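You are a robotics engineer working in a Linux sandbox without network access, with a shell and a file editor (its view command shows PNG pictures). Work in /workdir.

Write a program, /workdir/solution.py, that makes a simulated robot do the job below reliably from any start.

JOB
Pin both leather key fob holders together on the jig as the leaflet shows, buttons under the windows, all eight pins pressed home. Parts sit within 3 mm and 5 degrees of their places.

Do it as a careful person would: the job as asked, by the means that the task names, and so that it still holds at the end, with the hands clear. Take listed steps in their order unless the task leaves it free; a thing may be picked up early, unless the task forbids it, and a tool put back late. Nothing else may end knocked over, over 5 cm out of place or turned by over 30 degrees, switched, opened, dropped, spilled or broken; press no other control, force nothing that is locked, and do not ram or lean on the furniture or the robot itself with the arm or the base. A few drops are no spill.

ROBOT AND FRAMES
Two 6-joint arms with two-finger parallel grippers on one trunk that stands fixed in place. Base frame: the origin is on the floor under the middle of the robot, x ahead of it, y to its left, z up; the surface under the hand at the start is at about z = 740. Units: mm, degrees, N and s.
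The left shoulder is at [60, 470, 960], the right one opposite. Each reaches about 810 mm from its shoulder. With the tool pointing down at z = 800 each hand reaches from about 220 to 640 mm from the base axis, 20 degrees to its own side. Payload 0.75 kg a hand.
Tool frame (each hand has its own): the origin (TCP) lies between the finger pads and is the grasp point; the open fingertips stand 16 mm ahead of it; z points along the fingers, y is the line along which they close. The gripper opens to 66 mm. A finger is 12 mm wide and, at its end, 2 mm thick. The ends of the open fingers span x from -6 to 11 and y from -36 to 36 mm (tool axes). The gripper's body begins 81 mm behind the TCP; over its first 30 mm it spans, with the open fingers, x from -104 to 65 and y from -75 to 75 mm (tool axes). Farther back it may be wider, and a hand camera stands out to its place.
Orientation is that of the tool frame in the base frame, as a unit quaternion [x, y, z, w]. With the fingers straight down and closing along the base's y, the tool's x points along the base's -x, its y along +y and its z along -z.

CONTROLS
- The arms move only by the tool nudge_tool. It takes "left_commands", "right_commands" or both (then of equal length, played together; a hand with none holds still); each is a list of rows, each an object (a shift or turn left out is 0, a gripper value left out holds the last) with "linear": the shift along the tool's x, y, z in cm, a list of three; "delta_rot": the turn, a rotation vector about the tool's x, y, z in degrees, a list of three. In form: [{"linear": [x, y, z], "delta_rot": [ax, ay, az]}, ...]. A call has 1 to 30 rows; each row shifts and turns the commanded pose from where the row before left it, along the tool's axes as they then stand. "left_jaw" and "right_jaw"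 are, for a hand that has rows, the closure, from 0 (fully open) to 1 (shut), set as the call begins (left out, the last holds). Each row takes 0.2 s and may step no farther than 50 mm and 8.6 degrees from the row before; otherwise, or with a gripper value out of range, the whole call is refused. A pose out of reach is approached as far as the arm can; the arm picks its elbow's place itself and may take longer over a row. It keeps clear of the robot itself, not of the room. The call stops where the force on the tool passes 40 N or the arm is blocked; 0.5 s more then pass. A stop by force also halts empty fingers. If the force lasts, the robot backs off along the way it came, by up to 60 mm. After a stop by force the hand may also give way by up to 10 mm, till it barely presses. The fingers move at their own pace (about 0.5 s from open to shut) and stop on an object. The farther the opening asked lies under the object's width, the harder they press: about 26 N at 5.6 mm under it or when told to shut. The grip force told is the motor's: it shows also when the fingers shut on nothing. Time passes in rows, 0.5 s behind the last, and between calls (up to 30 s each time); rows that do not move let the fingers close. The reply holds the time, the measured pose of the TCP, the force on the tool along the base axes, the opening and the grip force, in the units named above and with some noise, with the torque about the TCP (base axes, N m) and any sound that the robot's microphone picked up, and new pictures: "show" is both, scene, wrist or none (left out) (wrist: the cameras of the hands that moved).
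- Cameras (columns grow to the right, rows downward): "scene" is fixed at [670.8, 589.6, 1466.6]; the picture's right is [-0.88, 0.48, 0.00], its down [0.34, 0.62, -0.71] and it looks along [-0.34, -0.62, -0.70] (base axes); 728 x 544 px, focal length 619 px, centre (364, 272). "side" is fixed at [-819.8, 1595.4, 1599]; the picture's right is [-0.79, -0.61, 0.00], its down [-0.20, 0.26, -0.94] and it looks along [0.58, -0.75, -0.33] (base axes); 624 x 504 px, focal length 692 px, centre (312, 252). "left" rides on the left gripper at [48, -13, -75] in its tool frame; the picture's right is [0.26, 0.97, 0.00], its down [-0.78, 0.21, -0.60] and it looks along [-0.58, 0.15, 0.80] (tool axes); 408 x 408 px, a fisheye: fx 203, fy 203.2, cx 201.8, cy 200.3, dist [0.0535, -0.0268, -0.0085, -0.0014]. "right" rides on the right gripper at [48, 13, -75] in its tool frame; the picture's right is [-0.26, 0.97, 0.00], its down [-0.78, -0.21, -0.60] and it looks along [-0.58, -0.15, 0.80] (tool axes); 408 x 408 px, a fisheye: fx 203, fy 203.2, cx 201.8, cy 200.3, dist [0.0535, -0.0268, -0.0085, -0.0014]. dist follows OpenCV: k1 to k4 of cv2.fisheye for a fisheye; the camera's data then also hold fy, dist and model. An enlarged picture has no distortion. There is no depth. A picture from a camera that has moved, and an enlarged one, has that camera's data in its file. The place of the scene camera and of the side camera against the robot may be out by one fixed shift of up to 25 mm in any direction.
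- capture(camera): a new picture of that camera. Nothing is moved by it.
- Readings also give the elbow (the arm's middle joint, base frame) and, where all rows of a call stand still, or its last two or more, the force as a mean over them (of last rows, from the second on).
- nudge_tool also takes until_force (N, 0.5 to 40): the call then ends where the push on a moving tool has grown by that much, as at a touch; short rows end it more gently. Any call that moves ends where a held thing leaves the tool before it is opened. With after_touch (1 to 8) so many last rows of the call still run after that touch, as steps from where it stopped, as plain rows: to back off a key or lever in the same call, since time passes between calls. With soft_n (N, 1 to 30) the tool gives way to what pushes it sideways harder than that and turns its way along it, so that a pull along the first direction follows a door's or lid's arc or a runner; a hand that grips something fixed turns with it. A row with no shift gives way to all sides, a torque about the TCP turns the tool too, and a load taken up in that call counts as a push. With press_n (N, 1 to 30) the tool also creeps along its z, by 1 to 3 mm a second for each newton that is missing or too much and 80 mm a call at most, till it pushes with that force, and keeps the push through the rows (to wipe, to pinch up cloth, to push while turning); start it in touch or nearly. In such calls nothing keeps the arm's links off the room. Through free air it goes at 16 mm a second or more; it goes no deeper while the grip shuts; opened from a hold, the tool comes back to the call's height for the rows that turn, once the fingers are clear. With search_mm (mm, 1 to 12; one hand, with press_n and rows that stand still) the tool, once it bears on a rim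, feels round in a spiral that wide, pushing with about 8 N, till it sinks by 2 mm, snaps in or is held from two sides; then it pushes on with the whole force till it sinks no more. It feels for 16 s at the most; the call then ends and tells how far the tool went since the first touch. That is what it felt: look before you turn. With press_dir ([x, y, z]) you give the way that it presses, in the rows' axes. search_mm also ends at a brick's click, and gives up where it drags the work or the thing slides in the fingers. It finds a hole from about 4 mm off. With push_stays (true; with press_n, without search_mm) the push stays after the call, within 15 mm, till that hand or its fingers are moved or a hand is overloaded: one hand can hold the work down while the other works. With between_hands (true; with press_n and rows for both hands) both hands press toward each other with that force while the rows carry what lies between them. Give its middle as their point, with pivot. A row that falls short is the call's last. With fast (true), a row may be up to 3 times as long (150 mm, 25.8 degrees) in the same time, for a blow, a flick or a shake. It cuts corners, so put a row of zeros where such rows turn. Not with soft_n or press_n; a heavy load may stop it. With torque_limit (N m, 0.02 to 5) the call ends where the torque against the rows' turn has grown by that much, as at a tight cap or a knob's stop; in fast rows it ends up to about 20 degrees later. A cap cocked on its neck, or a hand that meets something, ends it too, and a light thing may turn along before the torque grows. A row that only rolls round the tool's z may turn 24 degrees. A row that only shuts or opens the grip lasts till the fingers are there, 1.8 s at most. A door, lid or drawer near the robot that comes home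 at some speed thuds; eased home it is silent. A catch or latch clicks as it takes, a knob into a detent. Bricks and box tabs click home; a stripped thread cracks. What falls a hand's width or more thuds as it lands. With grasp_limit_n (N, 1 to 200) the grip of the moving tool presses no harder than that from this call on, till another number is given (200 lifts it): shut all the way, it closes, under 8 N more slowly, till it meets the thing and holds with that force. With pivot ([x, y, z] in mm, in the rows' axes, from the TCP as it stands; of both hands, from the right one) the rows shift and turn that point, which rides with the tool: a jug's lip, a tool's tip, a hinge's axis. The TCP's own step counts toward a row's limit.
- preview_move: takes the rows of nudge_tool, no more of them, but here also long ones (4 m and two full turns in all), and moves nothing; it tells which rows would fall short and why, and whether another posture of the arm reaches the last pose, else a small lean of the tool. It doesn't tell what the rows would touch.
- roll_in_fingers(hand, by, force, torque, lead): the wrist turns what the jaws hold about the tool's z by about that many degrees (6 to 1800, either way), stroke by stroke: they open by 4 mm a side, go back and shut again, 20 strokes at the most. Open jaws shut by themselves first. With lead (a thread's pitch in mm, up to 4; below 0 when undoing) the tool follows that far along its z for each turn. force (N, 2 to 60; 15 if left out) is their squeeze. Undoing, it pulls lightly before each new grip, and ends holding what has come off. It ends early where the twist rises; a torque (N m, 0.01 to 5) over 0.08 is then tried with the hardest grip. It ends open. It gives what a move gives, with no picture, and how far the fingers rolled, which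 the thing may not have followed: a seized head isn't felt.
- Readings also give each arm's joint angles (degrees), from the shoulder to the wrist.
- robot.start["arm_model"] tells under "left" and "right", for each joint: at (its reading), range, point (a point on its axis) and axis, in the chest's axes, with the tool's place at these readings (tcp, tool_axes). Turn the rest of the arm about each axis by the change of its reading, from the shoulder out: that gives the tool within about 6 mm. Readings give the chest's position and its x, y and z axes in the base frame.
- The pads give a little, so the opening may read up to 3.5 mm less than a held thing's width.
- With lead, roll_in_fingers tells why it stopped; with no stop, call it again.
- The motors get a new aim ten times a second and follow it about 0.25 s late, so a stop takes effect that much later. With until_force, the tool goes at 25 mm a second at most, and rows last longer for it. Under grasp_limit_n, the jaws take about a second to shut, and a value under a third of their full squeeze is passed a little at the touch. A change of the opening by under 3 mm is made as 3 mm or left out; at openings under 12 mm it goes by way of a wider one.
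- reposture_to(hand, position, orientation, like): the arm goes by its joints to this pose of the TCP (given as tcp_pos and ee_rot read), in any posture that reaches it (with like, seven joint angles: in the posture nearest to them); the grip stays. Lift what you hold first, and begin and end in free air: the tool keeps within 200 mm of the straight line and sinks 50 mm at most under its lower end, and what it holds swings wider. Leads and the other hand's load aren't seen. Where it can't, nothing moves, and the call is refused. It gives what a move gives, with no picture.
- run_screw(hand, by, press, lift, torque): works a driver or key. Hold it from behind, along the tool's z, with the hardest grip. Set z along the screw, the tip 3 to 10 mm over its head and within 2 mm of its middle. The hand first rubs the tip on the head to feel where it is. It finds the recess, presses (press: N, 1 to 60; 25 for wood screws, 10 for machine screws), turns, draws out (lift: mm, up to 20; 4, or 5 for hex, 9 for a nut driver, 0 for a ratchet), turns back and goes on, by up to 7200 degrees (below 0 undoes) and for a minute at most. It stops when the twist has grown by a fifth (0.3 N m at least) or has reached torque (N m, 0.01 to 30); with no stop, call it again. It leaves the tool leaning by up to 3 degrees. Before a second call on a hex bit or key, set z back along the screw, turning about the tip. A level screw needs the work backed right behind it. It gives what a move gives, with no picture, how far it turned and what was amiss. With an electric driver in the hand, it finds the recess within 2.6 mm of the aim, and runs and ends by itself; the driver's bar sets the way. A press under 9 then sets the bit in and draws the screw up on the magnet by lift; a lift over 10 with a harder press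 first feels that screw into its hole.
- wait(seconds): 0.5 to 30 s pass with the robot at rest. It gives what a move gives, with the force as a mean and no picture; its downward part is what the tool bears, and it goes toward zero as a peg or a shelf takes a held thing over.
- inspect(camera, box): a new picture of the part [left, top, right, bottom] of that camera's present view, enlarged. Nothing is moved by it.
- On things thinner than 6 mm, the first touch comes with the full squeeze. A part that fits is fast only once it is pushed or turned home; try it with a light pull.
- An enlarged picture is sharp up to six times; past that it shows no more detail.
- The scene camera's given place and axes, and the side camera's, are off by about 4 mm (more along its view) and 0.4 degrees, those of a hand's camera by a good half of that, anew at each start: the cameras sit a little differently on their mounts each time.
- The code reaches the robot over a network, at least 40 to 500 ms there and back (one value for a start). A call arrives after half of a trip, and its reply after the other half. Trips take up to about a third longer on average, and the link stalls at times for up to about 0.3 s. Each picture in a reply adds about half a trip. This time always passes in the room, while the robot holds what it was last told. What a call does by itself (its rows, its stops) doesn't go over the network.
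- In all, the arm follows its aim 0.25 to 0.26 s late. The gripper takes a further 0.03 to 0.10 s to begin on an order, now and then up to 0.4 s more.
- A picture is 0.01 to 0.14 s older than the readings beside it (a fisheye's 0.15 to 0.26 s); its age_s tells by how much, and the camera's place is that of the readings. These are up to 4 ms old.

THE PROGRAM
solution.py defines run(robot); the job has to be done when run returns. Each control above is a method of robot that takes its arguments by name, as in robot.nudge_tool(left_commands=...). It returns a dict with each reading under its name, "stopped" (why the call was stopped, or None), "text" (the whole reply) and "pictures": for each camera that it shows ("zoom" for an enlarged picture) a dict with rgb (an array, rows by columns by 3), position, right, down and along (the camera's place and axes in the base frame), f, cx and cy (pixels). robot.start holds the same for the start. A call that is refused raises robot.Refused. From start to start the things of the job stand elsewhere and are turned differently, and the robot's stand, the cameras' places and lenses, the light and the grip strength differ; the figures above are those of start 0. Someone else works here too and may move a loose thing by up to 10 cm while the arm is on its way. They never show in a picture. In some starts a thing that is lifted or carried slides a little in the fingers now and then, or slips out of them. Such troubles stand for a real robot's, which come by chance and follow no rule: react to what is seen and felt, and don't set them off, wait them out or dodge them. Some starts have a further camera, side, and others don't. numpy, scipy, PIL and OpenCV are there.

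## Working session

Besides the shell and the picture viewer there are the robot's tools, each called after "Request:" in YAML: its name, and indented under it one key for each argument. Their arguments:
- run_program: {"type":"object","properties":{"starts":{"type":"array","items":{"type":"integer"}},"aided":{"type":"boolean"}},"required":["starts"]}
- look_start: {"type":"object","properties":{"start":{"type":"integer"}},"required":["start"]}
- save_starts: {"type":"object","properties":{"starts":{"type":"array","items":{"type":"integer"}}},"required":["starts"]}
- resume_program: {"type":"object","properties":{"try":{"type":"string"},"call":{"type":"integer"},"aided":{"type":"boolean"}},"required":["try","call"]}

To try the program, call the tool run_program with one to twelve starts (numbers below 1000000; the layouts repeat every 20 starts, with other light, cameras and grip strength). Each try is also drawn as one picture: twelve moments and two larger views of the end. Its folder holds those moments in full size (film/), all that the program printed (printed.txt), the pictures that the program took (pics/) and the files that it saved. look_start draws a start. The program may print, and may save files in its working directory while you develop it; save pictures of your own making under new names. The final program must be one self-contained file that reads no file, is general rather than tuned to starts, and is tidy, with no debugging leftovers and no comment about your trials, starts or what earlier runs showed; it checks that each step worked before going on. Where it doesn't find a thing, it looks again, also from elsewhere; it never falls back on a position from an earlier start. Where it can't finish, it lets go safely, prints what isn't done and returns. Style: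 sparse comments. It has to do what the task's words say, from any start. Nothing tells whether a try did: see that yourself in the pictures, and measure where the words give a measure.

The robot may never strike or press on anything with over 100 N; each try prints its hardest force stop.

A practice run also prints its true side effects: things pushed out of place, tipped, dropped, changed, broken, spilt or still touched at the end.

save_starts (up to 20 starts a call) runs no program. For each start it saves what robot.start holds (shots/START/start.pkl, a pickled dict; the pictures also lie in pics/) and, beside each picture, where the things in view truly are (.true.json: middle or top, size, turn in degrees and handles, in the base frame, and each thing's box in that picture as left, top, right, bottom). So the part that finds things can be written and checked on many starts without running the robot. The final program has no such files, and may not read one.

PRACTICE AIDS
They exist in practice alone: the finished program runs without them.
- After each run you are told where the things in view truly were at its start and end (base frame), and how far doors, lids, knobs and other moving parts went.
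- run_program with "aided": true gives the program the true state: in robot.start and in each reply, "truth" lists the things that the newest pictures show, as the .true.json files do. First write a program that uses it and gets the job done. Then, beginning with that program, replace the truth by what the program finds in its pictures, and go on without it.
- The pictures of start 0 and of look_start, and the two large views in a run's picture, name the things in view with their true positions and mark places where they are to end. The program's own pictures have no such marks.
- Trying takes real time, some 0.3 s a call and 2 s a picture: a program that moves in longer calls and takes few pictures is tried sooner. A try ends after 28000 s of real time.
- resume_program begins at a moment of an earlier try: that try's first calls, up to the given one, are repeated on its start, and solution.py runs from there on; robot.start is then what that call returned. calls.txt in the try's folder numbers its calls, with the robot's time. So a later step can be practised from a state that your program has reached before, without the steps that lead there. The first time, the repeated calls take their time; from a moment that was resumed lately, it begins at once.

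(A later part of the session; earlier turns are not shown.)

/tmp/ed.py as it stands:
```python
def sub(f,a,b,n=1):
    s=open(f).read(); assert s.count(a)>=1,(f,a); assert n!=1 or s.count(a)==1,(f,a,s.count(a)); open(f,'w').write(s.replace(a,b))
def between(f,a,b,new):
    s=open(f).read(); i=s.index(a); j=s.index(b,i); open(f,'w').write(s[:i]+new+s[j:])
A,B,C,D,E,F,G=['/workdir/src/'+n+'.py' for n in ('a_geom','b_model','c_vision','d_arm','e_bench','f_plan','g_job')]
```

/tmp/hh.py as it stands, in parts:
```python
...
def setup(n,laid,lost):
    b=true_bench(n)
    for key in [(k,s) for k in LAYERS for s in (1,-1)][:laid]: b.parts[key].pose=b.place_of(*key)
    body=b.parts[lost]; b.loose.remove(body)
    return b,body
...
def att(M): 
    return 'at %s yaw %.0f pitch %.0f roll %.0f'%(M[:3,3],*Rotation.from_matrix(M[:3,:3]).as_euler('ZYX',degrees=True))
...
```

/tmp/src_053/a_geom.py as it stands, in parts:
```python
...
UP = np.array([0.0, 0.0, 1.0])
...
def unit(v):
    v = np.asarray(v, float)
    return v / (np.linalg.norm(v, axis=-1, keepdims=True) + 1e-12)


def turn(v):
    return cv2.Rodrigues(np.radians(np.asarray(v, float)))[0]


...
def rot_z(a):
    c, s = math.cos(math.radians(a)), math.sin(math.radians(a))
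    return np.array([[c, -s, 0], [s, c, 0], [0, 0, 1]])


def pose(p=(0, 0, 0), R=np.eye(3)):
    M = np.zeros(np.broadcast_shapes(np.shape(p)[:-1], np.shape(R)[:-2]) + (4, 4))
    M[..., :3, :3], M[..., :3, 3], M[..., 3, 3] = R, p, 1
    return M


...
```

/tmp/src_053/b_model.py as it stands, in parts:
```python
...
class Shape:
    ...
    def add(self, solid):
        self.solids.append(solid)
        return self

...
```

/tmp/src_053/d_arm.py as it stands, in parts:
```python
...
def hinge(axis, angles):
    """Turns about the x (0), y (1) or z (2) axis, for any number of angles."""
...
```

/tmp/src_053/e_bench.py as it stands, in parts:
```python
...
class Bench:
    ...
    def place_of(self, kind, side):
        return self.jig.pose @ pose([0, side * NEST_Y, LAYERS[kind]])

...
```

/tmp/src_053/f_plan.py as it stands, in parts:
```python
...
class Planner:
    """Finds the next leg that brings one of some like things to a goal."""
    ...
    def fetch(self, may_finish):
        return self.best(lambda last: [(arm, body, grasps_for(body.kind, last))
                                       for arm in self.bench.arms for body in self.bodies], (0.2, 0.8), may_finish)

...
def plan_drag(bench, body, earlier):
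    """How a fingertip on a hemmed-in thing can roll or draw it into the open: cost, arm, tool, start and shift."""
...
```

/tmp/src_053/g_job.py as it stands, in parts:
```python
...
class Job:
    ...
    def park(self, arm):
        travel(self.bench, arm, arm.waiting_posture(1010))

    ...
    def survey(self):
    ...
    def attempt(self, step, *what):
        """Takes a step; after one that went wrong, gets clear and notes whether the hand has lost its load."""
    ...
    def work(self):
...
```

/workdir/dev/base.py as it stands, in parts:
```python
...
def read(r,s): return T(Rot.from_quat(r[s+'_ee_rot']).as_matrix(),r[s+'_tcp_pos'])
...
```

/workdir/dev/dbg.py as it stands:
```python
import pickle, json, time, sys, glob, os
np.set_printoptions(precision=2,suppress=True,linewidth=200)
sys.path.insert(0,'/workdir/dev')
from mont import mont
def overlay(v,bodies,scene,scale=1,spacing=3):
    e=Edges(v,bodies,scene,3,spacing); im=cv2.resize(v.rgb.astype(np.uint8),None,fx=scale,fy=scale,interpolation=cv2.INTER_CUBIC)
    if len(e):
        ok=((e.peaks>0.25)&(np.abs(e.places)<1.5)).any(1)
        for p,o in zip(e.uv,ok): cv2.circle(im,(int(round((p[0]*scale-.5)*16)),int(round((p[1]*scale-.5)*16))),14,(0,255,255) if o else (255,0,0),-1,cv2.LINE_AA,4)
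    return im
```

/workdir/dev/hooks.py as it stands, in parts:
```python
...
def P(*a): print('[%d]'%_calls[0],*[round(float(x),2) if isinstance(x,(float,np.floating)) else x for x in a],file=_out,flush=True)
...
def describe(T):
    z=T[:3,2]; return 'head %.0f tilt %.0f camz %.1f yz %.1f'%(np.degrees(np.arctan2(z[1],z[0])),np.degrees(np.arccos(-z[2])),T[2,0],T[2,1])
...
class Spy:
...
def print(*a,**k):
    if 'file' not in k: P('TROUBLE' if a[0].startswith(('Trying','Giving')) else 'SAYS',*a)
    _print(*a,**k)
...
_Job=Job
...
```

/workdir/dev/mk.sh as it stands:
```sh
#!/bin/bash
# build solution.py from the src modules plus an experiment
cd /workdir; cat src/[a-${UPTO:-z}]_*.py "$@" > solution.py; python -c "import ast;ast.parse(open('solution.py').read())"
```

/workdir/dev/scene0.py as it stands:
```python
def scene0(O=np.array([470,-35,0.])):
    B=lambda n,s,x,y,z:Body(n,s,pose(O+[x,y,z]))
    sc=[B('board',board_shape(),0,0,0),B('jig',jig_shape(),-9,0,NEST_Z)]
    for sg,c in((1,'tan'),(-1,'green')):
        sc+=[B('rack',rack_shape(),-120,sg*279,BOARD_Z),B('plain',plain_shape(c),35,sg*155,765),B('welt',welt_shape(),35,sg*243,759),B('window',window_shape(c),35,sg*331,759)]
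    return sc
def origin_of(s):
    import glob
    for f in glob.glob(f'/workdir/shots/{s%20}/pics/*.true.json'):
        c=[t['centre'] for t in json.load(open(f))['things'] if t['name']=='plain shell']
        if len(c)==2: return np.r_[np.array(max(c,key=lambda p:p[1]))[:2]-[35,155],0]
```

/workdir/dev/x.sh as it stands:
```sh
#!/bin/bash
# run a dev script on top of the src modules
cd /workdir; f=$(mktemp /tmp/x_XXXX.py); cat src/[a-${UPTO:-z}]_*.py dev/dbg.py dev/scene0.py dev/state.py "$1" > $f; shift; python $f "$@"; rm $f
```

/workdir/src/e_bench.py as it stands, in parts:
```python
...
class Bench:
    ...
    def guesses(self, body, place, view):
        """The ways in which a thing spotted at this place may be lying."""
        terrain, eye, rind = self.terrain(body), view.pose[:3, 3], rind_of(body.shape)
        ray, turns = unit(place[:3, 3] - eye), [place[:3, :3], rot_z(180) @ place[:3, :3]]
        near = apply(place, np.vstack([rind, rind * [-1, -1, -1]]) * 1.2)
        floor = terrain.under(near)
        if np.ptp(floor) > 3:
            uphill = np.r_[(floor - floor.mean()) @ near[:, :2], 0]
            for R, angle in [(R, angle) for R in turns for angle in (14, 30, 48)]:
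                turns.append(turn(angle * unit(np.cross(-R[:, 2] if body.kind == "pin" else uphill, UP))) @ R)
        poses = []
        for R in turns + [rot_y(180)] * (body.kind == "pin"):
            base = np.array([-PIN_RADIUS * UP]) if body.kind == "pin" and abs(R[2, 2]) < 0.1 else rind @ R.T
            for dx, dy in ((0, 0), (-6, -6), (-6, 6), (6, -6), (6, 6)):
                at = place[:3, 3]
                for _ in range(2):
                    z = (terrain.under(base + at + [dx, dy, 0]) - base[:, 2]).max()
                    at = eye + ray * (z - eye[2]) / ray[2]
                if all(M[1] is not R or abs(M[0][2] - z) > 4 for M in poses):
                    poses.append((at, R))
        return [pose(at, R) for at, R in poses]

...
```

View /tmp/a.png

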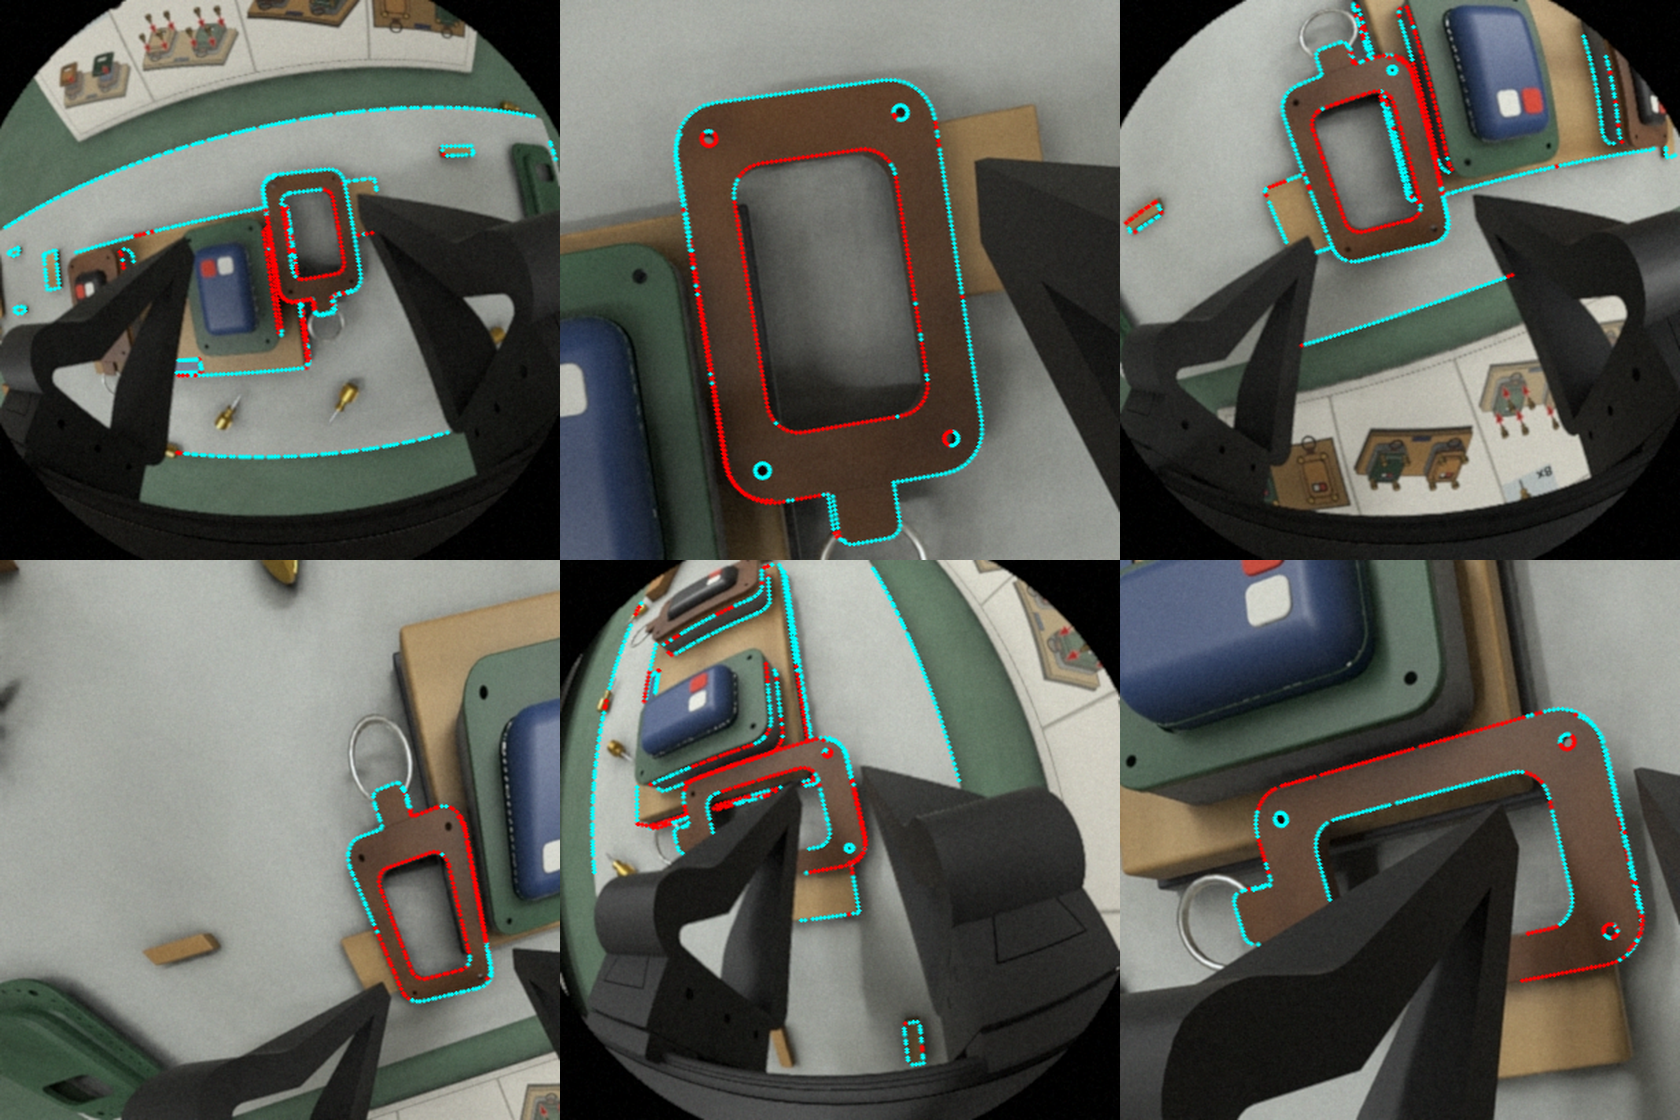

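```bash
cd /workdir; cat > /tmp/e1.py <<'X'
exec(open('/tmp/ed.py').read())
sub(E,'''            uphill = np.r_[(floor - floor.mean()) @ near[:, :2], 0]
            for R, angle in [(R, angle) for R in turns for angle in (14, 30, 48)]:
                turns.append(turn(angle * unit(np.cross(-R[:, 2] if body.kind == "pin" else uphill, UP))) @ R)
''','''            uphill = unit(np.r_[(floor - floor.mean()) @ near[:, :2], 0])
            for R in turns[:2]:
                sides = [uphill] + [side for side in (*R.T[:2], *-R.T[:2]) if -0.2 < side @ uphill < 0.98]
                raised, angles = ([-R[:, 2]], (14, 30, 48)) if body.kind == "pin" else (sides, (14, 30, 48, 66))
                turns += [turn(angle * unit(np.cross(side, UP))) @ R for side in raised for angle in angles]
''')
X
python /tmp/e1.py; cat /tmp/hh.py > /tmp/t47.py; cat >> /tmp/t47.py <<'X'
b,body=setup(81,2,('remote',1)); b.loose.append(body)
body.pose=pose([408.5,88.9,767.5],rot_z(45)@hinge(0,-47.5))
goal=b.place_of('remote',1)
L=Planner(b,[body],goal).fetch(True)
if L is None: print('no leg'); c,arm,tool,top,shift=plan_drag(b,body,[]); print(c,arm.side,describe(tool),top,shift)
else:
    T=L.source@L.grasp.tools; print(L.arm.side,L.cost,L.last,T[:3,3],describe(T),'yz %.2f'%T[2,1],L.grasp.width,L.grasp.opening,'place',att(L.place),describe(L.place@L.grasp.tools)); print(att(L.grasp.tools))
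X
dev/x.sh /tmp/t47.py
```

```text
left 16.83075766756412 False [406.5  90.9 783.8] head  -45 tilt  18 camz -0.3 yz 0.00 58.0 66.0 place at [335.  125.  760.9] yaw 180 pitch 0 roll 0 head  -90 tilt  30 camz 0.5
at [ -0.  -10.   13.1] yaw 90 pitch -30 roll 180
```

```bash
cd /workdir; cat > dev/e_resume.py <<'X'
def _work(self):
    self.survey()
    for _ in range(16):
        self.attempt(self.advance)
        if self.progress>=4: break
_Job.work=_work
def run(robot):
    spy=Spy(robot); start=dict(robot.start)
    start['pictures']={c:robot.capture(camera=c)['pictures'][c] for c in ('scene','left','right')}
    spy.start=start
    job=JOB[0]=_Job(spy); b=job.bench
    for s in (1,-1):
        body=b.parts['plain shell',s]; body.pose=b.place_of('plain shell',s); job.laid.add(body)
    try: job.work(); job.park(job.active)
    except Exception: P('FAILED',traceback.format_exc())
    P('END',_t[0])
X
dev/mk.sh dev/hooks.py dev/e_resume.py
```

```text
(no output)
```

Request:
resume_program:
  try: "053_start81"
  call: 168
  aided: true

```text
start 81: the program ran to its end; ended at 489 s after 164 calls; force stops 0; side effects: none; picture: runs/054_start81/film.png
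truly, at the start (base frame, mm): plain shell middle [505.0, 120.0, 763.0], turned 0.0 degrees; car remote middle [407.0, 118.0, 761.0], turned 128.0 degrees; ring welt middle [489.0, 208.0, 761.0], turned 0.0 degrees; window shell middle [505.0, 296.0, 765.0], turned 0.0 degrees; plain shell middle [505.0, -190.0, 763.0], turned 0.0 degrees; car remote middle [370.0, -185.0, 761.0], turned 0.0 degrees; ring welt middle [489.0, -278.0, 761.0], turned 0.0 degrees; window shell middle [505.0, -366.0, 765.0], turned 0.0 degrees; stitching pin middle [325.0, -29.0, 758.0], turned 43.0 degrees; stitching pin middle [295.0, -31.0, 746.0], turned 76.0 degrees; stitching pin middle [377.0, 297.0, 758.0], turned -39.0 degrees; stitching pin middle [321.0, 257.0, 758.0], turned -34.0 degrees; stitching pin middle [350.0, -106.0, 758.0], turned 59.0 degrees; stitching pin middle [347.0, -221.0, 758.0], turned 72.0 degrees; stitching pin middle [377.0, -224.0, 758.0], turned 66.0 degrees; stitching pin middle [295.0, -311.0, 750.0], turned -36.0 degrees
truly, at the end (base frame, mm): plain shell middle [461.0, 21.0, 783.0], turned 0.0 degrees; car remote middle [461.0, 21.0, 791.0], turned 0.0 degrees; ring welt middle [489.0, 208.0, 761.0], turned 0.0 degrees; window shell middle [505.0, 296.0, 765.0], turned 0.0 degrees; plain shell middle [461.0, -91.0, 783.0], turned 0.0 degrees; car remote middle [462.0, -90.0, 791.0], turned 0.0 degrees; ring welt middle [489.0, -278.0, 761.0], turned 0.0 degrees; window shell middle [505.0, -366.0, 765.0], turned 0.0 degrees; stitching pin middle [325.0, -29.0, 758.0], turned 43.0 degrees; stitching pin middle [295.0, -31.0, 746.0], turned 76.0 degrees; stitching pin middle [377.0, 297.0, 758.0], turned -39.0 degrees; stitching pin middle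 [321.0, 257.0, 758.0], turned -34.0 degrees; stitching pin middle [350.0, -106.0, 758.0], turned 59.0 degrees; stitching pin middle [347.0, -221.0, 758.0], turned 72.0 degrees; stitching pin middle [377.0, -224.0, 758.0], turned 66.0 degrees; stitching pin middle [294.0, -311.0, 750.0], turned -41.0 degrees
```

```bash
cd /workdir; grep -E "confirm True black|PICK|STOP|LAY|RESULT|TROUBLE|FAIL|!!|truth car|END| spy " runs/054_start81/dbg.txt | cut -c1-200; dev/mk.sh; python dev/lint.py solution.py; diff solution.py /tmp/solution_053.py
```

```text
[19]  confirm True black remote at [-62.  124.5 766.9] rot [-43.7 -18.   42.1] 0.87/205 o006_conf.jpg
[52] PICK left black remote at [-62.  124.5 766.9] rot [-43.7 -18.   42.1] head -45 tilt 16 camz -0.3 yz 0.0 w 58.0 open 66.0 cost 16.79 last False
[58]     spy [ 0.79 -0.32  0.21 -1.11 -0.62 -0.2 ] ['0.95/340'] o018_spy.jpg
[64]     spy [ 0.04 -0.1   0.41 -0.32 -0.23  0.  ] ['0.97/360'] o019_spy.jpg
[69]       truth car remote [410.  88. 793.] yaw 45.0 tilt 47
[69] STOP black remote [-135.  160.  761.] head -91 tilt 31 camz 0.5 yz 0.0
[70]       truth car remote [336. 126. 775.] yaw -180.0 tilt 1
[74]       truth car remote [335. 126. 768.] yaw -179.0 tilt 1
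[75]       truth car remote [334. 125. 766.] yaw -179.0 tilt 1
[76]       truth car remote [335. 125. 763.] yaw -179.0 tilt 1
[81]       truth car remote [336. 124. 761.] yaw -179.0 tilt 0
[82] PICK left black remote at [-133.8  159.1  760.9] rot [  -0.    -0.  -179.4] head -179 tilt 25 camz 0.4 yz 0.0 w 35.0 open 49.0 cost 0.04 last True
[86]     spy [-0.31  0.48  0.34 -0.18 -0.05 -0.09] ['1.00/371'] o021_spy.jpg
[92]     spy [-0.   -0.19  0.11 -0.07 -0.06  0.03] ['1.00/380'] o022_spy.jpg
[98]       truth car remote [337. 122. 785.] yaw -179.0 tilt 0
[98] LAY black remote head -1 tilt 25 camz 0.4 yz -0.0
[99]       truth car remote [442.  54. 822.] yaw 43.0 tilt 17
[100]       truth car remote [462.  21. 814.] yaw 0 tilt 1
[106]       truth car remote [460.  21. 799.] yaw -1.0 tilt 1
[115]       truth car remote [460.  21. 796.] yaw 0 tilt 0
[116]       truth car remote [461.  21. 792.] yaw 0 tilt 0
[122] RESULT black remote [-0.09  0.82 -0.32  0.28 -0.04  0.18] 0.99/351 o025_result.jpg
[122] PICK right blue remote at [ -99.9 -151.1  760.7] rot [ 0.1 -0.1  0.1] head 0 tilt 15 camz 0.3 yz -0.0 w 35.0 open 49.0 cost 0.42 last True
[129]     spy [-0.29  0.78  0.68 -0.07  0.   -0.1 ] ['0.99/368'] o026_spy.jpg
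[135]     spy [ 0.1   0.02  0.27 -0.11  0.03  0.06] ['0.99/378'] o027_spy.jpg
[140]       truth car remote [ 371. -186.  785.] yaw 0 tilt 0
[140] LAY blue remote head 1 tilt 15 camz 0.3 yz -0.0
[141]       truth car remote [460. -88. 813.] yaw 0 tilt 0
[147]       truth car remote [460. -90. 800.] yaw 0 tilt 0
[148]       truth car remote [460. -91. 798.] yaw 0 tilt 1
[152]       truth car remote [461. -90. 795.] yaw 0 tilt 1
[153]       truth car remote [461. -90. 793.] yaw 0 tilt 1
[154]       truth car remote [461. -91. 791.] yaw 0 tilt 0
[159] RESULT blue remote [ 0.87  0.03  0.58 -1.6  -0.46 -0.04] 0.98/349 o030_result.jpg
[161] END 488.9
unused param ys box
unused param zs box
unused local M slide
unused param without terrain
unused param skip look
unused local angles guesses
unused local name genexpr
unused param last lambda
unused param last lambda
unused local ways way_out
unused param earlier plan_drag
unused local top plan_drag
unused local across plan_drag
unused local start rise
unused param left lambda
unused local nest check_stack
unused param left lambda
unused globals {'run'}
unused attrs ['__getitem__', '__init__', '__len__', '__str__']
foreign attrs ['Refused', 'T', 'all', 'any', 'append', 'argmax', 'argmin', 'as_matrix', 'as_rotvec', 'astype', 'capture', 'cholesky', 'clear', 'copy', 'default_rng', 'discard', 'equations', 'flat', 'from_matrix', 'from_quat', 'get', 'index', 'inspect', 'inv', 'items', 'join', 'keys', 'magnitude', 'max', 'mean', 'min', 'norm', 'nudge_tool', 'permutation', 'pop', 'ravel', 'reduce', 'remove', 'reshape', 'round', 'simplices', 'solve', 'standard_normal', 'start', 'sum', 'svd', 'tolist', 'update', 'values', 'wait']
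long []
1253,1257c1253,1255
<             uphill = unit(np.r_[(floor - floor.mean()) @ near[:, :2], 0])
<             for R in turns[:2]:
<                 sides = [uphill] + [side for side in (*R.T[:2], *-R.T[:2]) if -0.2 < side @ uphill < 0.98]
<                 raised, angles = ([-R[:, 2]], (14, 30, 48)) if body.kind == "pin" else (sides, (14, 30, 48, 66))
<                 turns += [turn(angle * unit(np.cross(side, UP))) @ R for side in raised for angle in angles]
---
>             uphill = np.r_[(floor - floor.mean()) @ near[:, :2], 0]
>             for R, angle in [(R, angle) for R in turns for angle in (14, 30, 48)]:
>                 turns.append(turn(angle * unit(np.cross(-R[:, 2] if body.kind == "pin" else uphill, UP))) @ R)
```

View /workdir/runs/054_start81/film.png

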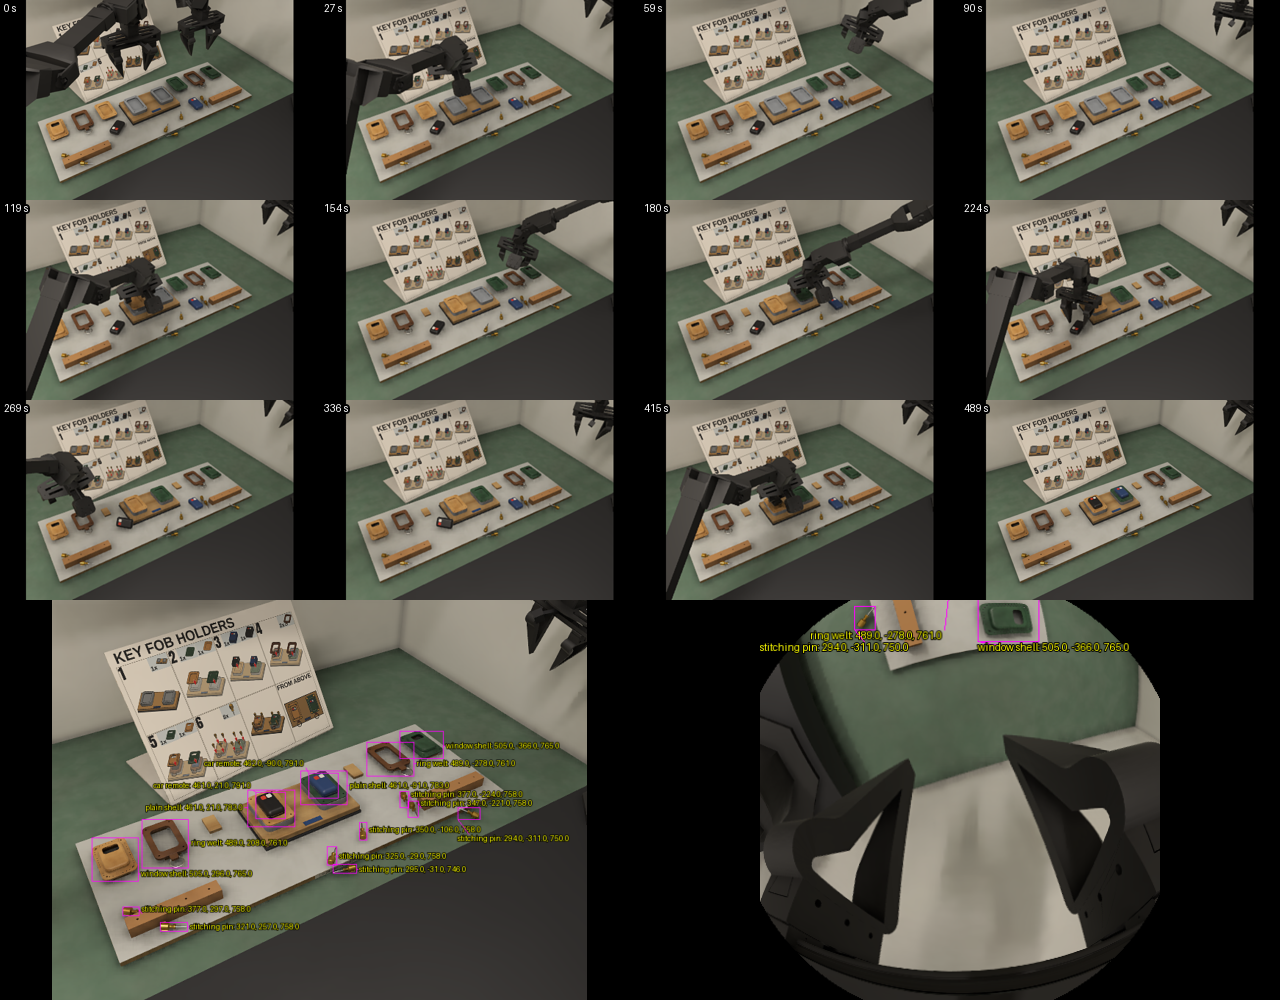

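```bash
cd /workdir; cat > /tmp/e2.py <<'X'
exec(open('/tmp/ed.py').read())
sub(E,'''            for R in turns[:2]:
                sides = [uphill]''','''            for R in turns[:2]:  # it may lean up the slope, or rest on one of its own edges
                sides = [uphill]''')
X
python /tmp/e2.py; dev/mk.sh; python dev/lint.py solution.py | tail -1; grep -nE "truth|pickle|open\(|dbg|hook" solution.py; rm -rf /tmp/src_055; cp -r src /tmp/src_055; cp solution.py /tmp/solution_055.py; wc -l solution.py; ls runs | sed 's/.*start//' | sort -n | uniq | tr '\n' ' '
```

```text
long []
2159 solution.py
0 1 2 3 4 5 6 7 8 9 10 11 12 13 14 15 16 17 18 19 20 21 22 23 27 31 32 33 35 42 44 46 49 50 54 56 60 61 62 63 64 65 66 67 68 69 70 71 72 73 74 75 76 77 78 79 80 81 83 86 88 90 91 92 93 95 97 98 99 100 120 
```

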